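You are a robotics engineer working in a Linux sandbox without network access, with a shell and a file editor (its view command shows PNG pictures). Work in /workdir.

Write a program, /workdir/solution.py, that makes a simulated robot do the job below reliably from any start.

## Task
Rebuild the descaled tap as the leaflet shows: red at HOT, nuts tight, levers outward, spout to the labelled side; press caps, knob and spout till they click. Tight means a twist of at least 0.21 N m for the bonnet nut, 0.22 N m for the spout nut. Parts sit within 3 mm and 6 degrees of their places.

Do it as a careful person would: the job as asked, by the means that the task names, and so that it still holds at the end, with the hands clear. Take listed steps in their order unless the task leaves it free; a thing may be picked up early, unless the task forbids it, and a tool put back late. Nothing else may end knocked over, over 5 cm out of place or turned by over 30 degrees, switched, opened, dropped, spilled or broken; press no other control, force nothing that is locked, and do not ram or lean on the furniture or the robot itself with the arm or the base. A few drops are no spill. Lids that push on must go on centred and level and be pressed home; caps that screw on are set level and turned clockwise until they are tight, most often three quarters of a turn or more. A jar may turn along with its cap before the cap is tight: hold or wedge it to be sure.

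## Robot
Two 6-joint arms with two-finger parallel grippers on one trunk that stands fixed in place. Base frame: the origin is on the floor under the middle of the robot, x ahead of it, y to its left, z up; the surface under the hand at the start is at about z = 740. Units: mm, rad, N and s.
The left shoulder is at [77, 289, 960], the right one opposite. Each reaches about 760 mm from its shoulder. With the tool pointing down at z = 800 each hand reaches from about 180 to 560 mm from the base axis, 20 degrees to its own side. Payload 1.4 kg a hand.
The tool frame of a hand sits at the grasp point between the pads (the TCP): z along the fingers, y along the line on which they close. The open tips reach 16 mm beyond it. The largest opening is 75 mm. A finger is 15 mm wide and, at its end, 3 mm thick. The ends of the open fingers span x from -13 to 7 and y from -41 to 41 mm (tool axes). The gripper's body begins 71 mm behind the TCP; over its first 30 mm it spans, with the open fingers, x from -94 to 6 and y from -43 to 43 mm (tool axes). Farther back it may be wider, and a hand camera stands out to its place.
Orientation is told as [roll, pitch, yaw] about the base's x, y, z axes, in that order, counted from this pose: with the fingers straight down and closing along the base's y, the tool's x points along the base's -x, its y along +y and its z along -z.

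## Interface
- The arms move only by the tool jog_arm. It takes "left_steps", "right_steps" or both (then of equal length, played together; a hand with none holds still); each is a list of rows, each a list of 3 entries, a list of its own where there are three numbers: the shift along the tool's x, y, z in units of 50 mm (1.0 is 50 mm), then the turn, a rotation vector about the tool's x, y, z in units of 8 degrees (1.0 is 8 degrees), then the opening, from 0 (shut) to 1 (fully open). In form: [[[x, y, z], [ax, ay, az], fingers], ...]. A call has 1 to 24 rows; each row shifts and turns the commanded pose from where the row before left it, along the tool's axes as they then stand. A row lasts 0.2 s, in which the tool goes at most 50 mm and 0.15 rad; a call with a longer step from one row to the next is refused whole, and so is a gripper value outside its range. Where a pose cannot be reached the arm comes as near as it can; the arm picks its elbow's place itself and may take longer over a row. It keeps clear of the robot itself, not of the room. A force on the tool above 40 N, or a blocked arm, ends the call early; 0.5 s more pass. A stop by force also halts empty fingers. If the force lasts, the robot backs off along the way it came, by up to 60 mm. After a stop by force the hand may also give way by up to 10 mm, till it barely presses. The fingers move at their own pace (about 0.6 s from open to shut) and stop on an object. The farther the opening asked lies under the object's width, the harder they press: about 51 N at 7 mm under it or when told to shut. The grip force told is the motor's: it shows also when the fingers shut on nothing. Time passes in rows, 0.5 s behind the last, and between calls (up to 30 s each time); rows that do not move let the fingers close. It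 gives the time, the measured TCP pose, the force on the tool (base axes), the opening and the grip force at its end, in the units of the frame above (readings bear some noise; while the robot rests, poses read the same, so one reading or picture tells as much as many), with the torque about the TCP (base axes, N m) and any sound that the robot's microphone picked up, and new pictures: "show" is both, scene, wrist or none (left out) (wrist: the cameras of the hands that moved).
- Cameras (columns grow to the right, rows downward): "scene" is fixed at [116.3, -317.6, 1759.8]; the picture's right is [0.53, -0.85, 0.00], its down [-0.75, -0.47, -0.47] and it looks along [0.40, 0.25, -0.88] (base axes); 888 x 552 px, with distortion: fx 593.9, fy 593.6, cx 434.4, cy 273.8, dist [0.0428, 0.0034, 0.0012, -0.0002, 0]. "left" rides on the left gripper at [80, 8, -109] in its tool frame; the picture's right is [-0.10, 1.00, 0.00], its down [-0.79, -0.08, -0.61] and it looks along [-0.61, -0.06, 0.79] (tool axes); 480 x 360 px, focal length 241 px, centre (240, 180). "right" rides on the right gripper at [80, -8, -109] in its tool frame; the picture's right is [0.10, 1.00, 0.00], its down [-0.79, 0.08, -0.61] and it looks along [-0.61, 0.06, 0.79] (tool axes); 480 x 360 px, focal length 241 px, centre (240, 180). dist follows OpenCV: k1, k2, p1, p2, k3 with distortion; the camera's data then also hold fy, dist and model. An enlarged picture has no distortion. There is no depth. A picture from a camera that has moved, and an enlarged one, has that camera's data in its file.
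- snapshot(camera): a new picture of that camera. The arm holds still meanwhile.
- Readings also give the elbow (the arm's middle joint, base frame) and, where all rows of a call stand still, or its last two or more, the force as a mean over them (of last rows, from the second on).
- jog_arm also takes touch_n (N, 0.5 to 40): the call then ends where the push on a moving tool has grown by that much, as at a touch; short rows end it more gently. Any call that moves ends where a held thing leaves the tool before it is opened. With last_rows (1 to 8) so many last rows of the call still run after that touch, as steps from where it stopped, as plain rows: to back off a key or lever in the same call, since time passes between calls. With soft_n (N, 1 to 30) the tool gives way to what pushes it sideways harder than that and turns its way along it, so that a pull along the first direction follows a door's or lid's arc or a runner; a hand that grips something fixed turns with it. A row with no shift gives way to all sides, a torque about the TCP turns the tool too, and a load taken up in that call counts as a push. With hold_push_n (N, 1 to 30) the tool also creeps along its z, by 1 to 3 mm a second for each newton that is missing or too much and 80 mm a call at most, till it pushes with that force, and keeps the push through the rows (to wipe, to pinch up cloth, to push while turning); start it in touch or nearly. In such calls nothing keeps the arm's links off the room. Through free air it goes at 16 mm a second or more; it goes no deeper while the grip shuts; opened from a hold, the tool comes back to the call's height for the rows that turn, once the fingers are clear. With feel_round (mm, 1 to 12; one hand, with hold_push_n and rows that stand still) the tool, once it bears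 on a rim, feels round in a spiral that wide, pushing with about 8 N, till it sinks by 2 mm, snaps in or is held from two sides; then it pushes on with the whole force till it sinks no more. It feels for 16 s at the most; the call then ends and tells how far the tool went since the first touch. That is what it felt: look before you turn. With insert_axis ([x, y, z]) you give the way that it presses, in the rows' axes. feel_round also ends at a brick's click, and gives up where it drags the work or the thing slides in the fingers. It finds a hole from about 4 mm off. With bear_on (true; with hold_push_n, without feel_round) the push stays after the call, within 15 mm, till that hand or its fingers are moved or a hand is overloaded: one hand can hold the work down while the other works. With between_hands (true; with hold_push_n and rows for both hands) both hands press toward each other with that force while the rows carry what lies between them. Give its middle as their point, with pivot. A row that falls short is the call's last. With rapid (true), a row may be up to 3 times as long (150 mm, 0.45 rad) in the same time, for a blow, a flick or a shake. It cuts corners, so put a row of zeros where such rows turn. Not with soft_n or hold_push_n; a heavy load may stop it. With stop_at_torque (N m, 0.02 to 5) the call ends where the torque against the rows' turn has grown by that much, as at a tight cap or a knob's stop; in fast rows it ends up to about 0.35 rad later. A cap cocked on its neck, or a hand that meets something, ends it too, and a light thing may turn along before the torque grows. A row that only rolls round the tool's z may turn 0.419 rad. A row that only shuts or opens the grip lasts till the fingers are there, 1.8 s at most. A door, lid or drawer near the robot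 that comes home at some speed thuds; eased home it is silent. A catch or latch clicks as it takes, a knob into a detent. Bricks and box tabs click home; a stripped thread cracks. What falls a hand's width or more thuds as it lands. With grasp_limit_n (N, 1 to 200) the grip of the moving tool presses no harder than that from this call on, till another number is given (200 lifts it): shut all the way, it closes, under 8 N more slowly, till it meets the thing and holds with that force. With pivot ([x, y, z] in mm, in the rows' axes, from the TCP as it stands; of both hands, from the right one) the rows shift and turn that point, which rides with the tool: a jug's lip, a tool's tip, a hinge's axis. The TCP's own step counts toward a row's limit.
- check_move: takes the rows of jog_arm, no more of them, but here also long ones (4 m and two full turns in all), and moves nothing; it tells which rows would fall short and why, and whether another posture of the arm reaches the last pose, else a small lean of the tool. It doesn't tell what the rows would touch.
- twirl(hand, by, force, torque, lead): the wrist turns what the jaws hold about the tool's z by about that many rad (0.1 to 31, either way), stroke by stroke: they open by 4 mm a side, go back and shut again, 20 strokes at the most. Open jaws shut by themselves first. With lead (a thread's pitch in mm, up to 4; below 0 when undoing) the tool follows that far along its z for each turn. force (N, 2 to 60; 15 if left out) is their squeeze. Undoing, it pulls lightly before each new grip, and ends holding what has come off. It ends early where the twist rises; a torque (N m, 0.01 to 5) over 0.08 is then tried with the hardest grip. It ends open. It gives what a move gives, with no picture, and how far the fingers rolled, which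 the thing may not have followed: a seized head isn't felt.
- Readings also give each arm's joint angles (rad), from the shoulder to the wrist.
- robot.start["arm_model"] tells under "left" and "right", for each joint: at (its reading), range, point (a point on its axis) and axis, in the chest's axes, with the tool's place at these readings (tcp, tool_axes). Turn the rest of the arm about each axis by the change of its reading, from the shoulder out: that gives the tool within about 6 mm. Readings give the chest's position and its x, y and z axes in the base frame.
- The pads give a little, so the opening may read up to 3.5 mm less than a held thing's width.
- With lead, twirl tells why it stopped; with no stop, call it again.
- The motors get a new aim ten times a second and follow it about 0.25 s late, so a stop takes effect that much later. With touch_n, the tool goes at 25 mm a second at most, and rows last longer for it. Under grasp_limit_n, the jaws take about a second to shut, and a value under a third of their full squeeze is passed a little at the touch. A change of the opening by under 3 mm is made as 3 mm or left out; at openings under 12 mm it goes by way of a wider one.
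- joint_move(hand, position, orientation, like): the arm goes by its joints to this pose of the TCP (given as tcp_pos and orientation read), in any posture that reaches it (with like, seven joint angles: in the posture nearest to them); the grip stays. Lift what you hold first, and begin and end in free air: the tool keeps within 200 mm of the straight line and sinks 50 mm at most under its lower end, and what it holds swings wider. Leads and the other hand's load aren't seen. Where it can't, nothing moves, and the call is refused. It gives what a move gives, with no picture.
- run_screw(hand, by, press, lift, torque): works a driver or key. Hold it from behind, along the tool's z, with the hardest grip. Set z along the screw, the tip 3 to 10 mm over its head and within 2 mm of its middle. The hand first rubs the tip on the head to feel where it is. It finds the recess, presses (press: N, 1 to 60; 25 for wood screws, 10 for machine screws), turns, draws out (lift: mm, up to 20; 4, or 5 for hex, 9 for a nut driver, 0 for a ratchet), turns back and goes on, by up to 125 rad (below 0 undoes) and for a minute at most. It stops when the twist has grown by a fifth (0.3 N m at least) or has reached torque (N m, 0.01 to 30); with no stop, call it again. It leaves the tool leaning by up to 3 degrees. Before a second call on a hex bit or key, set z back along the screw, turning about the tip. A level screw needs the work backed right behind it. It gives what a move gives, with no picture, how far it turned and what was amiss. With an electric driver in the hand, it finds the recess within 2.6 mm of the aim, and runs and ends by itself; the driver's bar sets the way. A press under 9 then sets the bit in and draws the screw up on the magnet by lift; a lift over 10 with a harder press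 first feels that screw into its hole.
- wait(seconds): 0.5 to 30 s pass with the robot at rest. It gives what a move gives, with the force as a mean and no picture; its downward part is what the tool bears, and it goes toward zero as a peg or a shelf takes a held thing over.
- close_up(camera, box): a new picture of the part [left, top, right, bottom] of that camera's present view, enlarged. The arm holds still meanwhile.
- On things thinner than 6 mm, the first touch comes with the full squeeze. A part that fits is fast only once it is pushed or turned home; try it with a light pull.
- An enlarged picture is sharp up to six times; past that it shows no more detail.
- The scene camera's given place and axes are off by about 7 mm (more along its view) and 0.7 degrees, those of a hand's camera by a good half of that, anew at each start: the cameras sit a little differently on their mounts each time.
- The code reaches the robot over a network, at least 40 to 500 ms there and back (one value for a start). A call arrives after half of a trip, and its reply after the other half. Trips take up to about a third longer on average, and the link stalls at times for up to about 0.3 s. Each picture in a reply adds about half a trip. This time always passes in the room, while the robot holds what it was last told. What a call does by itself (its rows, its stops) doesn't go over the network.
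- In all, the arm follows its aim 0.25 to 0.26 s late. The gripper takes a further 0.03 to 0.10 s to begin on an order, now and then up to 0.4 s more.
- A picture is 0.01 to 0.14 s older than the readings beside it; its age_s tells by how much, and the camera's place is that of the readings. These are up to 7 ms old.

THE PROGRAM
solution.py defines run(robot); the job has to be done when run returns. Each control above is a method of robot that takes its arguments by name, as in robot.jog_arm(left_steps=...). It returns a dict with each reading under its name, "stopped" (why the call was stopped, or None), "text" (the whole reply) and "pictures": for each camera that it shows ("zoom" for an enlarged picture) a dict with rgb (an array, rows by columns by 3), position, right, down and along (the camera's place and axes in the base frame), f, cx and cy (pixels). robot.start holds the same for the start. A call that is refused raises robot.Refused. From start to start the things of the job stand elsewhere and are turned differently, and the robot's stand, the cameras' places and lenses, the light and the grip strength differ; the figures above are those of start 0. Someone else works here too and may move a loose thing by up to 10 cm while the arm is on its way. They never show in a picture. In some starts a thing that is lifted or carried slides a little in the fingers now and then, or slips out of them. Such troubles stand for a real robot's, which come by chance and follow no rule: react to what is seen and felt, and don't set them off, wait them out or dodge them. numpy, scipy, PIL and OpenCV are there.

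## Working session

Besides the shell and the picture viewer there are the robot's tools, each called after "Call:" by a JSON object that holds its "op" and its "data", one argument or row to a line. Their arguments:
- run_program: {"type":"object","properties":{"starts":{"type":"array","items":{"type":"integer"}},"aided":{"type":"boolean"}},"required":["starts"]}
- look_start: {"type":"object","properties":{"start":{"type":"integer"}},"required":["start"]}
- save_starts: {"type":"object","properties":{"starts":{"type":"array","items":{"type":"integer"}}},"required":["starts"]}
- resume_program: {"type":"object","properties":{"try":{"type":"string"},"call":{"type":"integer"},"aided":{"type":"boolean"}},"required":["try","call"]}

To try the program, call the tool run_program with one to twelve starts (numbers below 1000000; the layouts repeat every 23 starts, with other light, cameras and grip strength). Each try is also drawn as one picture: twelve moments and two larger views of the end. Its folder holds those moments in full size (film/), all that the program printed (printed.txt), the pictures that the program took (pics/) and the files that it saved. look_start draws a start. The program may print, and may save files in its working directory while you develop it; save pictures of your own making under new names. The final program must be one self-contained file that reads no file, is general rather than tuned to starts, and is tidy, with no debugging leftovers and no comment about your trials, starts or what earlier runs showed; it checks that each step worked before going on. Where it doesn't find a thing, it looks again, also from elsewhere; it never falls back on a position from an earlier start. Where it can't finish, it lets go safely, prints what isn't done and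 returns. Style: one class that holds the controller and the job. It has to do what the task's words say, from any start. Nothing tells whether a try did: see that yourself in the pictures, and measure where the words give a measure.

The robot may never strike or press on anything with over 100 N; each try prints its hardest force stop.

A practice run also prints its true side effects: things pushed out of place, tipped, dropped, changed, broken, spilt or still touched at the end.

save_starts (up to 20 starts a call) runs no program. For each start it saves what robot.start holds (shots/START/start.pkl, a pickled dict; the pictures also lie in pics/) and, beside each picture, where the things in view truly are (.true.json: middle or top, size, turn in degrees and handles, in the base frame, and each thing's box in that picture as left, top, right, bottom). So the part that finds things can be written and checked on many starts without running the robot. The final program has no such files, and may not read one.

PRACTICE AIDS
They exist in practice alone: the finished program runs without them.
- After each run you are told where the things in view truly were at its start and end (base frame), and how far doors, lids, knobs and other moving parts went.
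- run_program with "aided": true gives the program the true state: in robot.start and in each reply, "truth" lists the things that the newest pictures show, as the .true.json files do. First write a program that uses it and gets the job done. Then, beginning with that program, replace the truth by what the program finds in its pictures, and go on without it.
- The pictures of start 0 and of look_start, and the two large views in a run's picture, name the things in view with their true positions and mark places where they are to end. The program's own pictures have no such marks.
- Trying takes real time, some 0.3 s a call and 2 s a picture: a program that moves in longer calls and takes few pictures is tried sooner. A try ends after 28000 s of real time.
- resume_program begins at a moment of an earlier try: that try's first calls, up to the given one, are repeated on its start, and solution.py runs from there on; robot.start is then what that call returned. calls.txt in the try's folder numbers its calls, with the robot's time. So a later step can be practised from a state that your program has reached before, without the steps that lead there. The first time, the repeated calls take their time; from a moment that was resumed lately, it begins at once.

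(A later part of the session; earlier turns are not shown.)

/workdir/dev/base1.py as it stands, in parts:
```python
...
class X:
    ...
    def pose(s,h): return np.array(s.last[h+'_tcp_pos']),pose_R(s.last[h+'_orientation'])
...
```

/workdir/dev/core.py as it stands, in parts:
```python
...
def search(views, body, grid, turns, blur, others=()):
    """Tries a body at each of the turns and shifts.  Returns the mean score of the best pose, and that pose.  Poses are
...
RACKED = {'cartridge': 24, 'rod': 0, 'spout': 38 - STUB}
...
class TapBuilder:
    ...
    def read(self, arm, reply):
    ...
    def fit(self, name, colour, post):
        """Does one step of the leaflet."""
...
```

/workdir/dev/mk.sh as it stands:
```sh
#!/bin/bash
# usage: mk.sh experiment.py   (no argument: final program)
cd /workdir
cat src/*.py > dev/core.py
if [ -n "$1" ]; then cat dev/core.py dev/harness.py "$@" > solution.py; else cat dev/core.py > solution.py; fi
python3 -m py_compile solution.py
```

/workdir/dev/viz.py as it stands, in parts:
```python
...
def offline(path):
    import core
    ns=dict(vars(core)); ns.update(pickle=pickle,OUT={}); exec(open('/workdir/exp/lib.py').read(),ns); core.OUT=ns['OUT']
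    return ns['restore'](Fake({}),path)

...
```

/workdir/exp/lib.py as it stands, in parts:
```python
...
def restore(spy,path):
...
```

```bash
cd /workdir; cat /tmp/r1.txt /tmp/r2.txt; ls /tmp/bash_jobs.1000/c6fb0f563ff5; ps aux | grep reach | head
```

```text
760 XXXXXXXXXXXXXXXXXXXXXXXXXXXXXXXXddddddddddXXXXXXXXX 276
740 dddddddXXXXXXXXXXXXXXXXXXXXXddddd......dddddddXXXXX 436
720 ......dXXXXXXXXXXXXXXXXXXXXXXd..............dddddXX 565
700 ........dXXXXXXXXXXXXXXXXddd...................dddd 647
680 ..........dXXXXXXXXXXXXXXXd.......................d 716
660 .............XXXXX.X.XXXXXX........................ 770
640 ............XXXXX....XXXXd......................... 809
620 ......XXXXXXXXXXXX....XXX.......................... 853
600 ....d############X..dXX............................ 876
580 ....d############X###############.................. 885
560 .....############X###############.................. 894
540 ............dsXXXs###############.................. 912
520 .............ssXsd###############.................. 930
500 .............sssdd###############.................. 947
480 .............dss..###############.................. 965
460 ..............dd..###############.................. 983
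440 ................................................... 1013
420 ................................................... 1044
760 XXXXXXXXXXXXXXXXXXXXXXXXXXXXXXXXddddddddddXXXXXXXXX 271
740 dddddddXXXXXXXXXXXXXXXXXXXXXXdddd......dddddddXXXXX 437
720 ......dXXXXXXXXXXXXXXXXXXXXXXd..............dddddXX 565
700 ........dXXXXXXXXXXXXXXXXddd...................dddd 645
680 ..........dXXXXXXXXXXXXXXXXd......................d 716
660 .............XXXXX.X.XXXXXX........................ 768
640 ............XXXXXXX..XXXXd......................... 810
620 ....#############Xd...XXXd......................... 834
600 ....#############X.##############.................. 845
580 ....#############X###############.................. 853
560 ....#############X###############.................. 862
540 ....#############s###############.................. 870
520 ............dssXsd###############.................. 887
500 .............sssdd###############.................. 905
480 .............dss.d###############.................. 923
460 ..............d...###############.................. 941
440 ..................##############................... 961
420 ................................................... 993
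pid
rc
stderr
stdout
waiter
agent    14909  0.0  0.0   4320  2688 ?        S    04:25   0:00 grep reach
```

```bash
cd /workdir && cat > dev/mc.py <<'E'
from viz import *
rows=[l.split() for l in open('/tmp/r1.txt')]; M={(int(r[0]),400-20*i):c for r in rows for i,c in enumerate(r[1])}
P=[]
for r in sorted(glob.glob('/workdir/runs/057*')):
    b=offline(r+'/ck_cal.pkl'); O=b.tap.pose[:3,3]-[520,-100,740]
    P+=[(p.name,*(p.pose[:2,3]-O[:2])) for p in b.parts if p.name not in RACKED]
XY=np.array([p[1:] for p in P]); rng=np.random.default_rng(0); from collections import Counter
C=Counter(); W=Counter()
for x,y in XY:
    for _ in range(200):
        a=rng.uniform(0,6.283); d=rng.uniform(40,100); k=(int(round((x+d*np.cos(a))/20)*20),int(round((y+d*np.sin(a))/20)*20))
        c=M.get(k,'X' if k[0]>760 else '.'); C[c]+=1
        if c=='X': W[k[0]//40*40,k[1]//80*80]+=1
print(C); print(W.most_common(12))
H=Counter((int(round(x/20)*20),int(round(y/20)*20)) for x,y in XY)
for x in range(760,300,-20): print(x,''.join(str(min(H[x,y],9)) if H[x,y] else M.get((x,y),'.') for y in range(400,-620,-20)))
E
python3 dev/mc.py
```

```text
Counter({'.': 35304, '#': 1883, 'd': 592, 's': 468, 'X': 153})
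[((520, 80), 67), ((720, -160), 22), ((760, -480), 16), ((760, -400), 14), ((760, -240), 9), ((760, -320), 8), ((800, -400), 6), ((640, -160), 6), ((800, -320), 2), ((600, 160), 1), ((760, -160), 1), ((760, -560), 1)]
760 XXXXXXXXXXXXXXXXXXXXXXXXXXXXXXXXddddddddddXXXXXXXXX
740 dddddddXXXXXXXXXXXXXXXXXXXXXddddd......dddddddXXXXX
720 ......dXXXXXXXXXXXXXXXXXXXXXXd..............dddddXX
700 ........dXXXXXXXXXXXXXXXXddd.........1..1......dddd
680 ..........dXXXXXXXXXXXXXXXd....1.......1..1.......d
660 .............XXXXX.X.XXXXXX...1..11.....1.1........
640 ............XXXXX....XXXXd.....12.....121..........
620 ......XXXXXXXXXXXX....XXX..........1...1.2.........
600 ....d############X..dXX.........21........2........
580 ....d############X###############121..2.1..........
560 .....############X###############.......1.11.......
540 ............dsXXXs###############.2..2.1212........
520 ........1.1..ssXsd###############...221.1...2.1....
500 ...........3.sssdd###############.1.1.1.......1....
480 ..........14.dss..###############...2..1142211.....
460 .....11.2.12..dd..###############13221122..........
440 .....121...11.1..1................1..2.......21....
420 ..............13..2.1......................1.......
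400 ......1.....2111.1.1.......11.21.2....1....211.....
380 .......212..12...1.........1.1.11.4.114..221.......
360 ..........1.11..1112.1.1......1.....1.2.1.11.......
340 ...............1...................................
320 ...................................................
```

```bash
cd /workdir && grep -n -E "checkpoint|^[a-zA-Z]|found|##" runs/056_start73/trace.txt | sed 's/  */ /g' | cut -c1-120 | tail -32; cat exp/seal.py exp/e4.py; head -30 runs/056_start73/printed.txt | cut -c1-200
```

```text
9: found cartridge blue [583.8 271. 791.9] 0 0 1.73
10: found cartridge red [583.5 216.2 791.4] 0 0 1.70
11: found rod [585.4 160.8 783.5] 0 0 1.43
14: found cap red [ 557.3 -411.9 744.6] 0 0 1.87
15: found washer [404.1 98. 744.8] 0 0 1.83
16: found seal [423.6 40.1 744.6] 0 0 1.82
17: found bonnet nut [435.5 262. 747.2] 0 0 1.81
18: found bonnet nut [488.6 163.1 745.5] 0 14 1.81
19: found washer [392.3 150.2 745.1] 0 0 1.76
20: found cap blue [ 536.1 -338.3 745.3] 0 0 1.75
21: found lever [ 678.6 -223.7 750.9] 0 -108 1.69
22: found knob [ 679.1 -388.1 748.6] 0 0 1.66
23: found lever [ 679.3 -444.1 748.2] 0 -128 1.63
24: found ring [ 380.3 -333.4 741.4] 0 0 1.62
25: found ring [ 408.4 -236.1 742.1] 0 0 1.62
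26: found ring [ 421.7 -478.4 743.3] 0 0 1.61
27: found spout nut [ 525.1 -484.9 760. ] 0 0 1.56
28: found bell [ 458.6 -329.8 760. ] 0 0 1.51
29: found bell [ 467.1 -405.4 759.2] 0 0 1.49
38:== checkpoint cal call 101 t 320.3
39:## seal right tipped 0 ('right', 20, 0) yaw 43 22 call 101
40:fetch it is not where it was
41: found seal [508. 87.5 744.4] 0 0 1.77
42:Traceback (most recent call last):
53:During handling of the above exception, another exception occurred:
55:Traceback (most recent call last):
def main(spy):
    b=TapBuilder(spy); b.prepare(); k0=int(abs(spy.start['left_tcp_pos'][0])*10)%2
    def truth():
        t=[x for x in spy.last['truth'] if 'seal' in x['name']]
        return '%d/%d'%(t[0]['tilt'],t[0]['centre'][2]-820) if t else '?'
    for trial in range(8):
        if spy.last['t']>1500: break
        v='FG'[(trial+k0)%2]; part=b.choose('seal',None,b.seat('seal',0))
        try: b.fetch(part)
        except Setback as s:
            print('fetch',s); b.recover(part,True); part=b.choose('seal',None,b.seat('seal',0)); b.fetch(part)
        arm,grip,_=part.route
        b.insert(arm,grip); b.ease(arm); seq=[]
        for o in {'F':[20.1,23.2,26.3],'G':[21.4,24.5,27.6]}[v]:
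            arm.opening=o; b.send(arm,[arm.aim]*4); seq.append(truth()+'@%.1f'%arm.width)
        b.set_fingers(arm,41)
        part.solids,part.state,arm.held=SHAPES['seal'],'loose',None
        b.lift(arm,40); seen=b.sight_placed(arm,part,15)
        print('%s:%s'%(v,truth())+('' if seen else '!')); print('  RES',v,seq,lean_of(part.pose)/DEG)
        if not seen: break
        for k in range(4):
            save(b,'u%d'%spy.n)
            try:
                if tipping(part.pose):
                    before=truth(); b.unhook(part); print('U',before,'>',truth())
                else:
                    b.regrasp(part); part.on_post=False; b.lift(part.route[0]); b.check_grip(part.route[0]); b.set_aside(part.route[0]); print('L',truth())
                break
            except Setback as s:
                print('x',str(s)[:14],truth()); b.recover(part,True)
                if not part.on_post: break
        else: break
        part.tried=[]
def fit_simple(b,step): b.fit(*step); print('askew',b.straighten())
fetch it is not where it was | Traceback (most recent call last): | File "solution.py", line 2331, in main | File "solution.py", line 2109, in fetch | File "solution.py", line 1672, in grasp | <run_pa
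calls 116 sim t 363.0 real 528 cpu 90
```

```bash
cd /workdir && cat > exp/m.py <<'X'
def main(spy):
    b=restore(spy,'/workdir/runs/056_start73/ck_cal.pkl')
    b.fit('seal',None,0)
X
dev/mk.sh exp/lib.py exp/m.py && sed -n 95,104p runs/056_start73/calls.txt | cut -c1-100
```

```text
95 306.0 s snapshot
96 311.6 s jog_arm
97 311.9 s snapshot
98 316.0 s jog_arm
99 316.3 s snapshot
100 320.3 s jog_arm
101 320.6 s snapshot
102 329.6 s jog_arm
103 333.4 s jog_arm
104 334.4 s joint_move
```

Call:
{"op": "resume_program", "data": {
  "try": "056_start73",
  "call": 101,
  "aided": true
}}

```text
start 73: the program ran to its end; ended at 675 s after 180 calls; force stops 0; side effects: none; picture: runs/058_start73/film.png
truly, at the start (base frame, mm): trim ring middle [406.0, -224.0, 744.0], turned -99.0 degrees; trim ring middle [378.0, -322.0, 744.0], turned -89.0 degrees; trim ring middle [421.0, -468.0, 744.0], turned -68.0 degrees; seat washer middle [407.0, 106.0, 745.0], turned -110.0 degrees; red cartridge middle [585.0, 220.0, 791.0], turned -90.0 degrees; valve bell middle [456.0, -318.0, 761.0], turned -94.0 degrees; tap lever middle [654.0, -234.0, 746.0], turned -107.0 degrees; seat washer middle [395.0, 159.0, 745.0], turned -57.0 degrees; blue cartridge middle [585.0, 275.0, 791.0], turned -90.0 degrees; valve bell middle [466.0, -394.0, 761.0], turned -99.0 degrees; tap lever middle [647.0, -447.0, 746.0], turned -127.0 degrees; spout seal middle [421.0, 46.0, 745.0], turned -59.0 degrees; lift rod middle [585.0, 165.0, 785.0], turned -90.0 degrees; bonnet nut middle [490.0, 169.0, 747.0], turned -106.0 degrees; red index cap middle [553.0, -404.0, 746.0], turned -92.0 degrees; bonnet nut middle [437.0, 271.0, 747.0], turned -120.0 degrees
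truly, at the end (base frame, mm): trim ring middle [406.0, -224.0, 744.0], turned -99.0 degrees; trim ring middle [378.0, -322.0, 744.0], turned -89.0 degrees; trim ring middle [421.0, -468.0, 744.0], turned -68.0 degrees; seat washer middle [407.0, 106.0, 745.0], turned -110.0 degrees; red cartridge middle [585.0, 220.0, 791.0], turned -90.0 degrees; valve bell middle [456.0, -318.0, 761.0], turned -94.0 degrees; tap lever middle [654.0, -234.0, 746.0], turned -107.0 degrees; seat washer middle [395.0, 159.0, 745.0], turned -57.0 degrees; blue cartridge middle [585.0, 275.0, 791.0], turned -90.0 degrees; valve bell middle [466.0, -394.0, 761.0], turned -99.0 degrees; tap lever middle [647.0, -447.0, 746.0], turned -127.0 degrees; spout seal middle [520.0, -100.0, 811.0], turned 69.0 degrees; lift rod middle [585.0, 165.0, 785.0], turned -90.0 degrees; bonnet nut middle [490.0, 169.0, 747.0], turned -106.0 degrees; red index cap middle [553.0, -404.0, 746.0], turned -92.0 degrees; bonnet nut middle [437.0, 271.0, 747.0], turned -120.0 degrees
seal: it is not where it was
calls 281 sim t 674.3 real 331 cpu 40
```

```bash
cd /workdir && sed 's/  */ /g' runs/058_start73/trace.txt | cut -c1-130 | head -20; python3 - <<'E'
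import pickle,numpy as np
np.set_printoptions(precision=0,suppress=True,linewidth=200)
L=pickle.load(open('/workdir/runs/058_start73/log.pkl','rb'))['log']
for e in L[:50]:
    r=e['reply']; t=[x['centre'] for x in r.get('truth') or [] if 'seal' in x['name']]
    if e['name']=='jog_arm':
        h='left' if 'left_steps' in e['args'] else 'right'
        print(e['n'],h,np.array(r[h+'_tcp_pos']),np.degrees(r[h+'_orientation']),np.array(r[h+'_contact_force']),r[h+'_width'])
    elif t: print('    ',t)
E
```

```text
## seal right tipped 0 ('right', 20, 0) yaw 43 22 call 101
seal: it is not where it was
== checkpoint f106 call 106 t 337.6
 found seal [508.4 87.2 744.4] 0 0 1.76
 found seal [482.6 83.9 753.1] 90 -124 1.47
## seal right relay tipped 90 ('right', 326, 0) yaw 56 90 call 126
 take 1 [488.33 85.86 752.69] [-3.84 3.23 40.65 0.07 0.1 -0.57]
 take 0.35 [488.37 85.21 753.16] [-1.3 0.64 14.06 -0.13 0.2 -0.29]
 take 0.07 [488.06 84.52 752.8 ] [-1.17 1.02 1.53 -0.32 0.14 0.48]
 settled [-0.62 0.62 0.02 -0.62 -0.01 -0.23]
 width 15.8 5.2
## seal right tipped 0 ('right', 14, 0) yaw 28 22 call 154
 take 1 [ 376.52 -131.95 740.3 ] [-1.75 -0.67 39.64 -0.45 0.1 0.52]
 take 0.35 [ 375.65 -132.05 739.72] [-1.31 -0.19 11.86 -0.41 0.46 0.13]
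 take 0.07 [ 375.58 -132.03 739.61] [-0.42 0.3 1.74 -0.3 0.17 0.07]
 settled [-0.44 0.74 0.39 -0.47 0.17 0.28]
 width 15.6 5.3
 held cam [-1.49 1.05 0.19] grip change [ 2.5 1.04 0.65 -0.15 -0.56 0. ] [0.95]
 line_up 80 h 14.8 [ 1.05 -2.52 -10.83 0.25 1.01 -0.13]
 held cam [-0.35 -0.29 -1.73] grip change [-0.56 -0.19 0.59 0.54 0. -0. ] [0.97]
102 left [346. 405. 971.] [ -1. -14.   5.] [-3. -1. -2.] 75.0
103 left [230. 522. 988.] [ 1. -3. 43.] [ 0. -0. -1.] 75.0
     [[421.0, 46.0, 745.0]]
105 right [417.  61. 805.] [ -2. -24.  45.] [0. 0. 2.] 41.0
     [[506.0, 96.0, 745.0]]
     [[506.0, 96.0, 745.0]]
108 right [416.  61. 804.] [ -2. -24.  45.] [-2. -0.  1.] 41.0
109 right [418.  60. 843.] [ -2. -24.  45.] [-0.  0. -2.] 41.0
110 right [ 427. -368.  942.] [ -3. -13.  -6.] [ 4. -0. -0.] 41.0
111 right [ 218. -505.  993.] [ -3.  -4. -44.] [-0. -0. -0.] 41.0
     [[506.0, 96.0, 745.0]]
113 left [378. 306. 980.] [ 0. -9. -4.] [-2. -0. -1.] 75.0
114 left [343.  98. 981.] [  0. -15. -38.] [ 2. -1.  2.] 75.0
     [[506.0, 96.0, 745.0]]
     [[506.0, 96.0, 745.0]]
117 left [417.  36. 850.] [ 45. -22. -47.] [ 1. -1.  0.] 0.0
     [[506.0, 96.0, 745.0]]
119 left [496.  75. 777.] [ 45. -21. -48.] [-3.  2.  2.] 0.0
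120 left [442.  42. 761.] [ 45. -21. -47.] [2. 2. 1.] 0.0
121 left [443.  43. 762.] [ 45. -21. -47.] [ 0.  0. -1.] 0.0
122 left [444.  43. 776.] [ 45. -21. -47.] [ 1. -0. -2.] 0.0
123 left [361.   4. 854.] [ 44. -22. -47.] [-1.  0. -3.] 0.0
124 left [368. 106. 979.] [  1. -15. -35.] [ 1. -0. -0.] 74.9
     [[481.0, 91.0, 753.0]]
     [[481.0, 91.0, 753.0]]
127 left [354. 404. 989.] [ 2. -8. 12.] [3. 1. 0.] 74.9
128 left [228. 522. 992.] [ 2. -4. 43.] [ 0. -2. -1.] 74.9
     [[481.0, 91.0, 753.0]]
130 right [ 523. -198.  947.] [ -1. -33.  23.] [-4. -0. -1.] 41.0
131 right [468.  97. 814.] [ -4. -47.  59.] [-0.  0.  1.] 41.0
     [[481.0, 91.0, 753.0]]
133 right [471.  94. 788.] [ -4. -47.  60.] [-1. -0.  1.] 41.0
     [[481.0, 91.0, 753.0]]
135 right [471.  94. 775.] [ -4. -47.  60.] [1. 1. 1.] 41.0
     [[481.0, 91.0, 753.0]]
137 right [472.  92. 776.] [ -6. -47.  61.] [-1. -0. -0.] 41.0
138 right [472.  93. 776.] [ -5. -47.  60.] [-1.  0.  1.] 41.0
139 right [472.  94. 776.] [ -5. -47.  60.] [ 0. -1.  0.] 41.0
140 right [472.  93. 776.] [ -5. -47.  60.] [1. 0. 0.] 41.0
141 right [471.  93. 774.] [ -5. -47.  60.] [-0.  0.  0.] 41.0
142 right [471.  94. 774.] [ -5. -47.  60.] [-0. -0.  0.] 15.8
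143 right [471.  94. 799.] [ -5. -47.  60.] [ 0. -0. -3.] 15.8
144 right [422.  56. 802.] [-10. -28.  65.] [ 1. -1. -2.] 15.8
145 right [366. -33. 793.] [-12.   5.  75.] [-3. -3.  1.] 15.8
146 right [ 363. -108.  780.] [-3. 32. 91.] [-1.  1.  1.] 15.8
147 right [ 370. -104.  762.] [-4. 31. 91.] [-2. -2.  2.] 15.8
148 right [ 369. -104.  759.] [-3. 31. 91.] [1. 0. 4.] 15.8
149 right [ 369. -103.  761.] [-4. 31. 91.] [-1. -2. -0.] 15.8
150 right [ 368. -104.  760.] [-3. 31. 91.] [ 1.  1. -0.] 19.9
151 right [ 368. -104.  760.] [-3. 31. 91.] [ 1.  0. -0.] 23.0
```

```bash
cd /workdir && for r in runs/051*; do echo "--- $r"; f=$r/trace.txt; [ -f $f ] || f=$r/printed.txt; grep -A14 "drop test rod" $f | sed 's/  */ /g' | cut -c1-190; done; python3 - <<'E'
import pickle,numpy as np
L=pickle.load(open('/workdir/runs/053_start6/log.pkl','rb'))['log']
for e in L[3195:3225]:
    r=e['reply']; t=[(x['name'][:7],x['centre'],x['tilt']) for x in r.get('truth') or [] if 'red cart' in x['name'] or 'lift' in x['name']]
    print(e['n'],e['name'],r.get('stopped'),t)
E
```

```text
--- runs/051_start0
=== drop test rod call 1025 t 3389.4
## rod left tipped 0 ('left', 50, 0) yaw -29 -39 call 1025
 take 1 [602.86 152.6 740.12] [-17.55 13.43 40.62 1.06 -0.59 0.52]
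 take 0.35 [609.77 146.02 739.93] [-9.51 9.96 10.4 -0.68 0.98 0.24]
 take 0.07 [607.74 148.73 738.91] [ 1.83 -0.91 2.9 0.04 0.29 0.12]
 settled [-0.5 0.87 0.86 0.2 1.04 -0.08]
 width 0.0 15.8
== checkpoint d1046 call 1046 t 3437.5
 dropped from [594.68 120.38 253.03]
 TRUTH rod dropped []
== checkpoint f1049 call 1049 t 3441.5
 TRUTH rod found [608. 149. 784.] []
 held cam [-2.56 -1.56 -0.26] grip change [ 5.66 -6.32 6.28 15.65 17.94 -0.22] [0.3 0.45]
 line_up 68 h 20.0 [ -0.79 9.74 -16.01 -15.49 -18.05 0.52]
 held cam [-1.74 -0.72 -0.52] grip change [ 0.43 -1.28 0.8 14.76 17.97 0.06] [0.35 0.42]
--- runs/051_start1
=== drop test rod call 1050 t 2873.6
## rod left tipped 0 ('left', 50, 0) yaw -28 -38 call 1050
 take 1 [601.24 171.71 738.6 ] [-10.07 9.98 37.25 0.05 0.73 0.67]
 take 0.35 [595.63 174.93 738.49] [ 2.17 -2.1 10.88 -0.47 -0.1 -0.1 ]
 take 0.07 [593.13 177.89 738.21] [ 1.48 -1.06 3.35 -0.74 -0.93 0.3 ]
 settled [-0.63 0.38 -0.45 -0.1 -0.31 0.08]
 width 5.2 30.9
== checkpoint d1066 call 1066 t 2909.2
 dropped from [584.89 152.71 213.28]
 TRUTH rod dropped [('seat washer', [353.0, 35.0, 748.0], 175.0, 90), ('red cartridge', [437.0, 161.0, 749.0], 143.0, 102), ('valve bell', [377.0, -49.0, 763.0], -33.0, 90), ('tap lever', [4
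== checkpoint f1069 call 1069 t 2912.5
 TRUTH rod found [595. 176. 783.] [('seat washer', [353.0, 35.0, 748.0], 175.0, 90), ('red cartridge', [437.0, 161.0, 749.0], 143.0, 102), ('valve bell', [377.0, -49.0, 763.0], -33.0, 90), (
 held cam [ 0. -0. 0.] grip change [ 6.35 -6.12 9.04 11.13 13.94 -0.15] [0.3 0.37]
rod: it cannot be seen in the hand
== checkpoint f1077 call 1077 t 2921.8
--- runs/051_start3
=== drop test rod call 360 t 843.1
## rod left tipped 0 ('left', 44, 0) yaw -44 -39 call 360
 take 1 [595.99 162.85 740.79] [-0.93 6.22 44. 0.38 -0.31 0.46]
 take 0.35 [594.64 162.19 738.97] [ 2.29 2.49 15.28 0.25 0.28 0.49]
 take 0.07 [597.48 159.63 738.72] [-1.05 4.62 3.19 0.07 -0.19 0.28]
 settled [-0.06 -0.28 -0.45 -0.41 -0.39 -0.11]
 width 4.9 27.7
== checkpoint d377 call 377 t 878.5
 dropped from [594.74 154.31 210.19]
 TRUTH rod dropped [('tap lever', [385.0, 13.0, 746.0], -175.0, 180), ('lift rod', [645.0, 154.0, 762.0], -92.0, 116)]
== checkpoint f380 call 380 t 881.9
 TRUTH rod found [598. 159. 784.] [('tap lever', [385.0, 13.0, 746.0], -175.0, 180), ('lift rod', [645.0, 154.0, 762.0], -92.0, 116)]
 held cam [-3.83 -3.05 0.6 ] grip change [-0.27 -1.24 -8.77 -0.52 -0.16 -0. ] [0.24 0.2 ]
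rod: it cannot be seen in the hand
== checkpoint f388 call 388 t 891.0
--- runs/051_start4
=== drop test rod call 822 t 1983.5
## rod left tipped 0 ('left', 44, 0) yaw -44 -40 call 822
 take 1 [577.64 164.33 737.13] [ 0.06 2.51 41.15 0.36 0.44 0.93]
 take 0.35 [578.23 161.34 736.63] [-1.44 2.88 16.42 -0.47 -0.69 -0.11]
 take 0.07 [579.92 158.83 736.23] [-4.02 4.95 1.78 -0.86 -0.06 0.2 ]
 settled [ 0.14 -0.53 -0.07 -1.14 -0.96 0.42]
 width 4.8 32.0
== checkpoint d838 call 838 t 2019.0
 dropped from [576.55 156.4 244.03]
 TRUTH rod dropped []
== checkpoint f841 call 841 t 2022.6
 TRUTH rod found [581. 158. 781.] []
 held cam [-3.97 -3.47 -0.65] grip change [-1.72 -0.49 -9.12 -0.11 -1.02 0. ] [0.31 0.27]
rod: it cannot be seen in the hand
== checkpoint f849 call 849 t 2031.3
--- runs/051_start8
--- runs/051_start9
=== drop test rod call 311 t 810.1
## rod left tipped 0 ('left', 50, 0) yaw -31 -40 call 311
 take 1 [580.72 156.55 736.87] [-3.77 -3.66 38.6 -0.52 -0.14 0.44]
 take 0.35 [583.56 154.12 737.5 ] [-3. 2.95 15.51 -0.78 -0.48 -0.03]
 take 0.07 [581.62 153.53 737.71] [-0.23 3.82 1. -0.87 -0.16 0.21]
 settled [ 1.11 -0.05 -0.07 -0.44 -0.71 -0.1 ]
 width 5.0 29.0
== checkpoint d335 call 335 t 862.4
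 [336] jog_arm ['heard: thud']
 dropped from [574.6 134.25 186.56]
 TRUTH rod dropped [('lift rod', [471.0, 41.0, 757.0], -52.0, 90), ('bonnet nut', [481.0, 52.0, 747.0], 159.0, 180)]
== checkpoint f338 call 338 t 866.2
 TRUTH rod found [583. 152. 783.] [('lift rod', [471.0, 41.0, 757.0], -52.0, 90), ('bonnet nut', [481.0, 52.0, 747.0], 159.0, 180)]
 held cam [0. 0. 0.] grip change [ 4.06 -5.45 8.33 15.64 16.85 0.2 ] [0.31 0.48]
 line_up 68 h 24.9 [ -3.55 4.28 -20.89 -15.62 -16.63 0.17]
3196 jog_arm None [('red car', [590.0, 242.0, 805.0], 0)]
3197 jog_arm None [('red car', [590.0, 242.0, 805.0], 0)]
3198 close_up None [('red car', [590.0, 242.0, 805.0], 0)]
3199 close_up None [('red car', [590.0, 242.0, 805.0], 0)]
3200 jog_arm None [('red car', [590.0, 242.0, 805.0], 0)]
3201 jog_arm None [('red car', [590.0, 242.0, 805.0], 0)]
3202 jog_arm None [('red car', [590.0, 242.0, 805.0], 0)]
3203 close_up None [('red car', [590.0, 242.0, 805.0], 0)]
3204 close_up None [('red car', [590.0, 242.0, 805.0], 0)]
3205 joint_move None [('red car', [590.0, 242.0, 805.0], 0)]
3206 jog_arm None [('red car', [590.0, 242.0, 805.0], 0)]
3207 close_up None [('red car', [590.0, 242.0, 805.0], 0), ('lift ro', [585.0, 165.0, 785.0], 0)]
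3208 jog_arm None [('red car', [590.0, 242.0, 805.0], 0), ('lift ro', [585.0, 165.0, 785.0], 0)]
3209 close_up None [('red car', [590.0, 242.0, 805.0], 0), ('lift ro', [585.0, 165.0, 785.0], 0)]
3210 jog_arm None [('red car', [590.0, 242.0, 805.0], 0), ('lift ro', [585.0, 165.0, 785.0], 0)]
3211 close_up None [('red car', [590.0, 242.0, 805.0], 0), ('lift ro', [585.0, 165.0, 785.0], 0)]
3212 jog_arm None [('red car', [590.0, 242.0, 805.0], 0), ('lift ro', [585.0, 165.0, 785.0], 0)]
3213 jog_arm None [('red car', [590.0, 242.0, 805.0], 0), ('lift ro', [584.0, 164.0, 785.0], 2)]
3214 jog_arm None [('red car', [590.0, 242.0, 805.0], 0), ('lift ro', [584.0, 164.0, 814.0], 1)]
3215 jog_arm None [('red car', [590.0, 242.0, 805.0], 0), ('lift ro', [581.0, 160.0, 831.0], 1)]
3216 jog_arm None [('red car', [676.0, 289.0, 754.0], 91), ('lift ro', [578.0, 207.0, 781.0], 90)]
3217 jog_arm None [('red car', [660.0, 258.0, 749.0], 102), ('lift ro', [578.0, 207.0, 781.0], 90)]
3218 close_up None [('red car', [679.0, 276.0, 749.0], 102), ('lift ro', [578.0, 207.0, 781.0], 90)]
3219 joint_move None [('red car', [743.0, 233.0, 749.0], 102), ('lift ro', [578.0, 207.0, 781.0], 90)]
3220 jog_arm None [('red car', [731.0, 207.0, 749.0], 102), ('lift ro', [578.0, 207.0, 781.0], 90)]
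3221 jog_arm None [('red car', [731.0, 207.0, 749.0], 102), ('lift ro', [578.0, 207.0, 781.0], 90)]
3222 joint_move None [('red car', [731.0, 207.0, 749.0], 102), ('lift ro', [578.0, 207.0, 781.0], 90)]
3223 jog_arm None [('red car', [731.0, 207.0, 749.0], 102), ('lift ro', [578.0, 207.0, 781.0], 90)]
3224 jog_arm None [('red car', [731.0, 207.0, 749.0], 102), ('lift ro', [578.0, 207.0, 781.0], 90)]
3225 jog_arm None [('red car', [731.0, 207.0, 749.0], 102), ('lift ro', [578.0, 207.0, 781.0], 90)]
```

```bash
cd /workdir && cat > dev/mk.sh <<'E'
#!/bin/bash
# usage: mk.sh experiment.py   (no argument: final program)
cd /workdir
cat src/*.py > dev/core.py
if [ -n "$1" ]; then cat dev/core.py dev/harness.py "$@" > solution.py; else grep -v '# DEV$' dev/core.py > solution.py; fi
python3 -m py_compile solution.py
E
dev/mk.sh; wc solution.py; awk 'length>120{print FILENAME":"FNR": "length}' solution.py | wc -l; python3 - <<'E'
import ast,re
s=open('/workdir/solution.py').read(); t=ast.parse(s)
names=set()
for n in ast.walk(t):
    if isinstance(n,ast.FunctionDef): names.add(n.name)
for n in t.body:
    if isinstance(n,ast.Assign):
        for x in ast.walk(n.targets[0]):
            if isinstance(x,ast.Name): names.add(x.id)
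print([n for n in sorted(names) if len(re.findall(r'\b'+n+r'\b',s))<2])
# unused locals / args
for f in ast.walk(t):
    if isinstance(f,ast.FunctionDef):
        st={x.id for x in ast.walk(f) if isinstance(x,ast.Name) and isinstance(x.ctx,ast.Store)}|{a.arg for a in f.args.args}
        ld={x.id for x in ast.walk(f) if isinstance(x,ast.Name) and isinstance(x.ctx,ast.Load)}
        u=st-ld-{'_'}
        if u: print(f.name,u)
attrs={k.arg for n in ast.walk(t) if isinstance(n,ast.Call) and getattr(n.func,'id','')=='Record' for k in n.keywords if k.arg}
print([a for a in attrs if not re.search(r'\.'+a+r'\b',s)])
E
python3 -m pyflakes solution.py 2>&1 | head; grep -n "^ *#" solution.py | cut -c1-140 | head -60
```

```text
  2238  14859 121068 solution.py
59
['__init__']
gap {'self'}
register {'share'}
carrying {'self'}
[]
python3.13: No module named pyflakes
29:# ---------------------------------------------------------------------------------------------------------------- poses
121:# --------------------------------------------------------------------------------------------------------------- solids
122:# A solid tells which of its edges may show from an eye point (as points and tangents), and which points lie inside it.
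291:# ------------------------------------------------------------------------------------------------------------- pictures
444:# --------------------------------------------------------------------------------------------------------------- models
445:# The tap's frame stands on the table under the middle post, with -x toward the labels.
539:# Rubber parts are held by closing the fingers only to these openings.
542:# Parts that sit tight: the opening with which the fingertips push them home, and the height at which they bear on them.
546:# What the parts weigh (N), where that is enough to bend the arm.
549:# Parts that stay free to swing: the point by which they are set straight, its width, and how far off it may end.
552:# A lever hangs a little till its cap is on; a seal that tips off its post stays hooked on it.
556:# The colours of parts against the table's, as logarithms of ratios; how high the parts in the rack stand.
561:# How a part may come to rest after a fall: by how many degrees it is tipped, and how high its bottom's middle is then.
566:# The leaflet's steps: each part, its colour, and its post (1 on the HOT side, -1 on the COLD side, 0 in the middle).
574:# The joints: how far each trails its aim (moving up, moving down), and how it answers a short kick.
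584:# How far an arm's joint zeros, base and camera may be off, and what a calibrated arm still misses.
619:    # ------------------------------------------------------------------------------------------------------ kinematics
678:    # ---------------------------------------------------------------------------------------------------------- motion
862:    # ---------------------------------------------------------------------------------------------------------- seeing
959:    # -------------------------------------------------------------------------------------------------------- planning
1224:    # --------------------------------------------------------------------------------------------------------- finding
1429:    # ------------------------------------------------------------------------------------------------------- measuring
1623:    # -------------------------------------------------------------------------------------------------------- handling
1740:    # --------------------------------------------------------------------------------------------------------- fitting
1912:    # -------------------------------------------------------------------------------------------------------- screwing
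1972:    # --------------------------------------------------------------------------------------------------- straightening
2043:    # ------------------------------------------------------------------------------------------------------------ the job
```

```bash
cd /workdir && for f in src/*.py; do grep -v '# DEV$' $f | awk -v f=${f#src/} 'length>120{print f": "$0}'; done
```

```text
b_solids.py:     return Record(pose=solid.pose, edges=lambda eye: solid.edges(eye / scale) * np.tile(scale, 2), skin=solid.skin * scale,
b_solids.py:         view.maps[blur] = np.stack([cv2.GaussianBlur(m / (m + 3), (0, 0), blur) for m in maps]) * np.hypot(1, blur / 1.5)
b_solids.py:         at = (pixels[:, None] + normal[:, None] * offsets[:, None] + aside * normal[:, None, ::-1] * [1, -1]).astype('f')
b_solids.py:         profile = profile + cv2.remap(view.image, at[..., 0], at[..., 1], cv2.INTER_CUBIC, borderMode=cv2.BORDER_REPLICATE)
b_tap.py:         lathe([(0, 50), (12.8, 50), (12.8, 66), (8.8, 66), (8.8, 79.3), (8.3, 80), (6, 80), (5.05, 79), (5.05, 58), (0, 58)],
b_uparts.py:     """The riser is left without edges: its chrome mirrors streaks that look more like its outline than its outline does."""
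b_uparts.py:     'cartridge': [lathe([(0, 0), (6.5, 0), (7.5, 1), (7.5, 14), (11.45, 14), (11.45, 18), (7.5, 18), (7.5, 33), (6.5, 34),
b_uparts.py:     'bell': [lathe([(21, 0), (23.45, 0), (23.45, 25), (22.3, 30), (19, 36.5), (13.5, 42), (7.95, 42), (7.95, 39), (21, 27)],
b_uparts.py:     'lever': [lathe([(4.2, 0), (12, 0), (12.5, 0.5), (12.5, 12.5), (12, 13), (5.1, 13), (4.2, 12.1)], rims=[2, 3, 5, 6]),
b_uparts.py:     'knob': [lathe([(3.7, 0), (8, 0), (8, 7.75), (8, 13.6), (6.95, 15.6), (5.25, 17.3), (0, 18), (0, 7), (3, 7), (3, 0.7)],
b_vkinds.py:     past each; play: how far off it may be there; seat: the height at which it ends.  sights: the (x, z, span) of what is
b_vkinds.py: TINTS = {('seal', None): (-0.4, 0.07, -0.44), ('washer', None): (-0.72, -0.88, -1.0), ('knob', None): (-0.1, -0.3, -0.8),
b_vkinds.py:          ('bonnet nut', None): (-0.13, -0.22, -0.95), ('cap', 'red'): (0.5, -0.6, -0.8), ('cap', 'blue'): (-0.5, -0.3, 0.1)}
c_const.py:                              seat=None, grip=None, width=0.0, route=None, tried=[], on_post=False, jammed=False, sag=0.0)
m_motion.py:                      axes=unit(np.array(model['axis'])[JOINTS] @ chest[:3, :3].T), home=chest @ frame(model['tcp'], tool),
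m_motion.py:         """The aim that brings the joints to q against their load, and their friction when they move the way of travel."""
m_motion.py:         """Moves along a path of joint readings, slowing down toward its end so as not to overshoot.  Learns from the end
m_motion.py:         the other joints only take up their share of the load.  A click between two calls would go unheard, so while it is
p_plan.py:             first, last = self.raised(arm, start, height), self.raised(arm, goal, max(height, goal[2, 3] + 30 * bool(arm.held)))
p_plan.py:             tops = np.where(np.hypot(x[:, None] - obstacles[:, 0], y[:, None] - obstacles[:, 1]) < 48, obstacles[:, 2], 0).max(1)
p_plan.py:             if not aside.any() or min(track[:, 0].min(), self.tap.pose[0, 3] - 160) <= x.min() and x.max() <= track[:, 0].max():
p_plan.py:         """Takes the held part to a pose of the tool slowly and low, round things rather than over them, so that it has not
p_plan.py:             heights = np.array([next((z for z in range(0, 300, 6) if clear(shifted(pose, z * UP))), 300) for pose in road])
p_plan.py:                         strains[place] = np.inf if abs(swing) > 2 else self.strain(arm, poses, obstacles, part.kind, bow)
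p_plan.py:         the hand leans by 12 degrees less than a full quarter turn calls for; the part then drops into place.  Held by its
p_plan.py:             ways = [(bearing(pose[:3, 0]) + yaw * DEG, tipped, 0) for yaw in range(30, 390, 60 if part.kind.period else 20)]
p_plan.py:         return min(((taking[name][0] + onward[name][0], name) for name in taking if name in onward), default=(np.inf, None))
p_plan.py:         """Places where a part can be put down, the roomiest first: in front of the tap and, for a fallen one, also farther
p_plan.py:             spots = np.array([[x, y, 0] for x in range(-150, -99, 15) for y in range(right, left, 15)]) + self.tap.pose[:3, 3]
p_plan.py:             poses = [resting(spot, yaw) for yaw in np.arange(0, part.kind.period or 0.1, 15 * DEG) if part.name not in RACKED]
p_plan.py:         """How to take a part to its seat or, if one grip cannot do that, to the first stop on its way there.  Returns the
p_survey.py:         self.travel(arm, self.raised(arm, frame([*position[:2], TABLE + OVERHEAD + 60 * (tilt - 12 * DEG)], leaning(tilt, yaw)), 0))
p_survey.py:         """Where a kind of part may rest in a view, near any of the places.  Returns (quality, colour, pose) for each."""
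p_survey.py:             leads += best_first(search([view], body, grid, UNTURNED, 2, others[3:] * racked) for body in bodies)[:4 // len(places) or 1]
p_survey.py:                 body.pose = search([view], body, level_grid(3, 1.5), both_ways(UP, kind.period / 2, 6 * DEG), 2, others)[1]
p_survey.py:             share = refine([view], body, middle * bool(lying), [5, 5, 2, lean, lean, 0.1 if kind.period or lying else 1e-4], others)
p_survey.py:                 found.append((quality - max(0.0, norm(seen - TINTS.get((name, colour), seen)) - 0.35), colour, body.pose))
p_survey.py:             if quality > 1.0 and len(places) < 3 and all(norm(place - other) > 15 for other in places) and self.is_free(name, pose):
p_survey.py:                 found += [(*entry, name) for rest in rests[name] for entry in self.scan(view, name, place[None], level_grid(12, 0.75), rest)]
p_survey.py:         spout.pose, others = self.rack.pose @ frame(RACKED['spout'] * UP, turn(2 * DEG * LEFT)), self.surroundings(spout)
q_handle.py:         """What may hide a standing part.  The rack is taken as a little lower, lest it seem to hide what stands on it."""
q_handle.py:         return self.grippers() + [Record(pose=shifted(body.pose, -5 * UP), solids=body.solids) if body is self.rack else body
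q_handle.py:         """Measures a part at rest with a hand's camera.  Returns whether it is within reach mm of where it was.  Tall parts
q_handle.py:             grid = shifts(*(both_ways(axis, limit, max(0.5, limit / 16)) for axis, limit in zip(tool[:3, :3].T, (reach, 2, reach))))
q_handle.py:         """Measures, from both hands, a part that is on its post, within reach mm of the height at which it is thought to
q_handle.py:         self.travel(arm, self.raised(arm, frame(at - 10 * unit((at - arm.points[0]) * [1, 1, 0]) + 125 * UP, leaning(20 * DEG, yaw)), 0))
q_handle.py:         points = np.vstack([skin(Record(pose=grip @ part.grip, solids=part.solids)), apply(grip, TIP_CORNERS) - 1.5 * UP])
q_handle.py:                 self.expect(self.follow(arm, self.lines(arm, [shifted(tool, max(8, -step[2]) * UP), shifted(tool, UP)], 4)))
q_handle.py:         """Presses the held part, which is on its post, into its seat.  The spout is only lowered: it is not in line yet."""
q_handle.py:         """Presses a part that stands on its post down with the fingertips.  A seal that sits askew would wedge, so it is
q_handle.py:         """Checks that a part which was let go of is in its seat, and presses it home if it is not.  A part that is down and
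q_swing.py:         """How to nudge a part's handle toward its place by shutting the fingers: the arm, the tool's pose, the opening."""
q_swing.py:                         options.append((cost + swing ** 2 + (abs(aside) != 90) + (tilt / (30 * DEG) - 1) ** 2, arm, pose))
r_job.py:     # ------------------------------------------------------------------------------------------------------------ the job
r_job.py:         """Of the loose parts of a kind, the one that is easiest to take to a seat; None if there is none to be found."""
r_job.py:         part = min(parts, key=lambda part: (np.inf if tipping(part.pose) else self.best_carry(self.grips(part, part.pose), seating)[0],
r_job.py:         """After a setback: gets the hands clear, and finds out where the part is.  Afresh, it is not kept in the hand."""
r_job.py:                 part.pose, part.solids, part.state, arm.held = self.tool(arm) @ part.grip, SHAPES[part.name], 'lost', None
r_job.py:             part.on_post = self.sight_placed(self.right, part, 60) or part.name == 'washer' and self.sight_washer(self.right, part)
```

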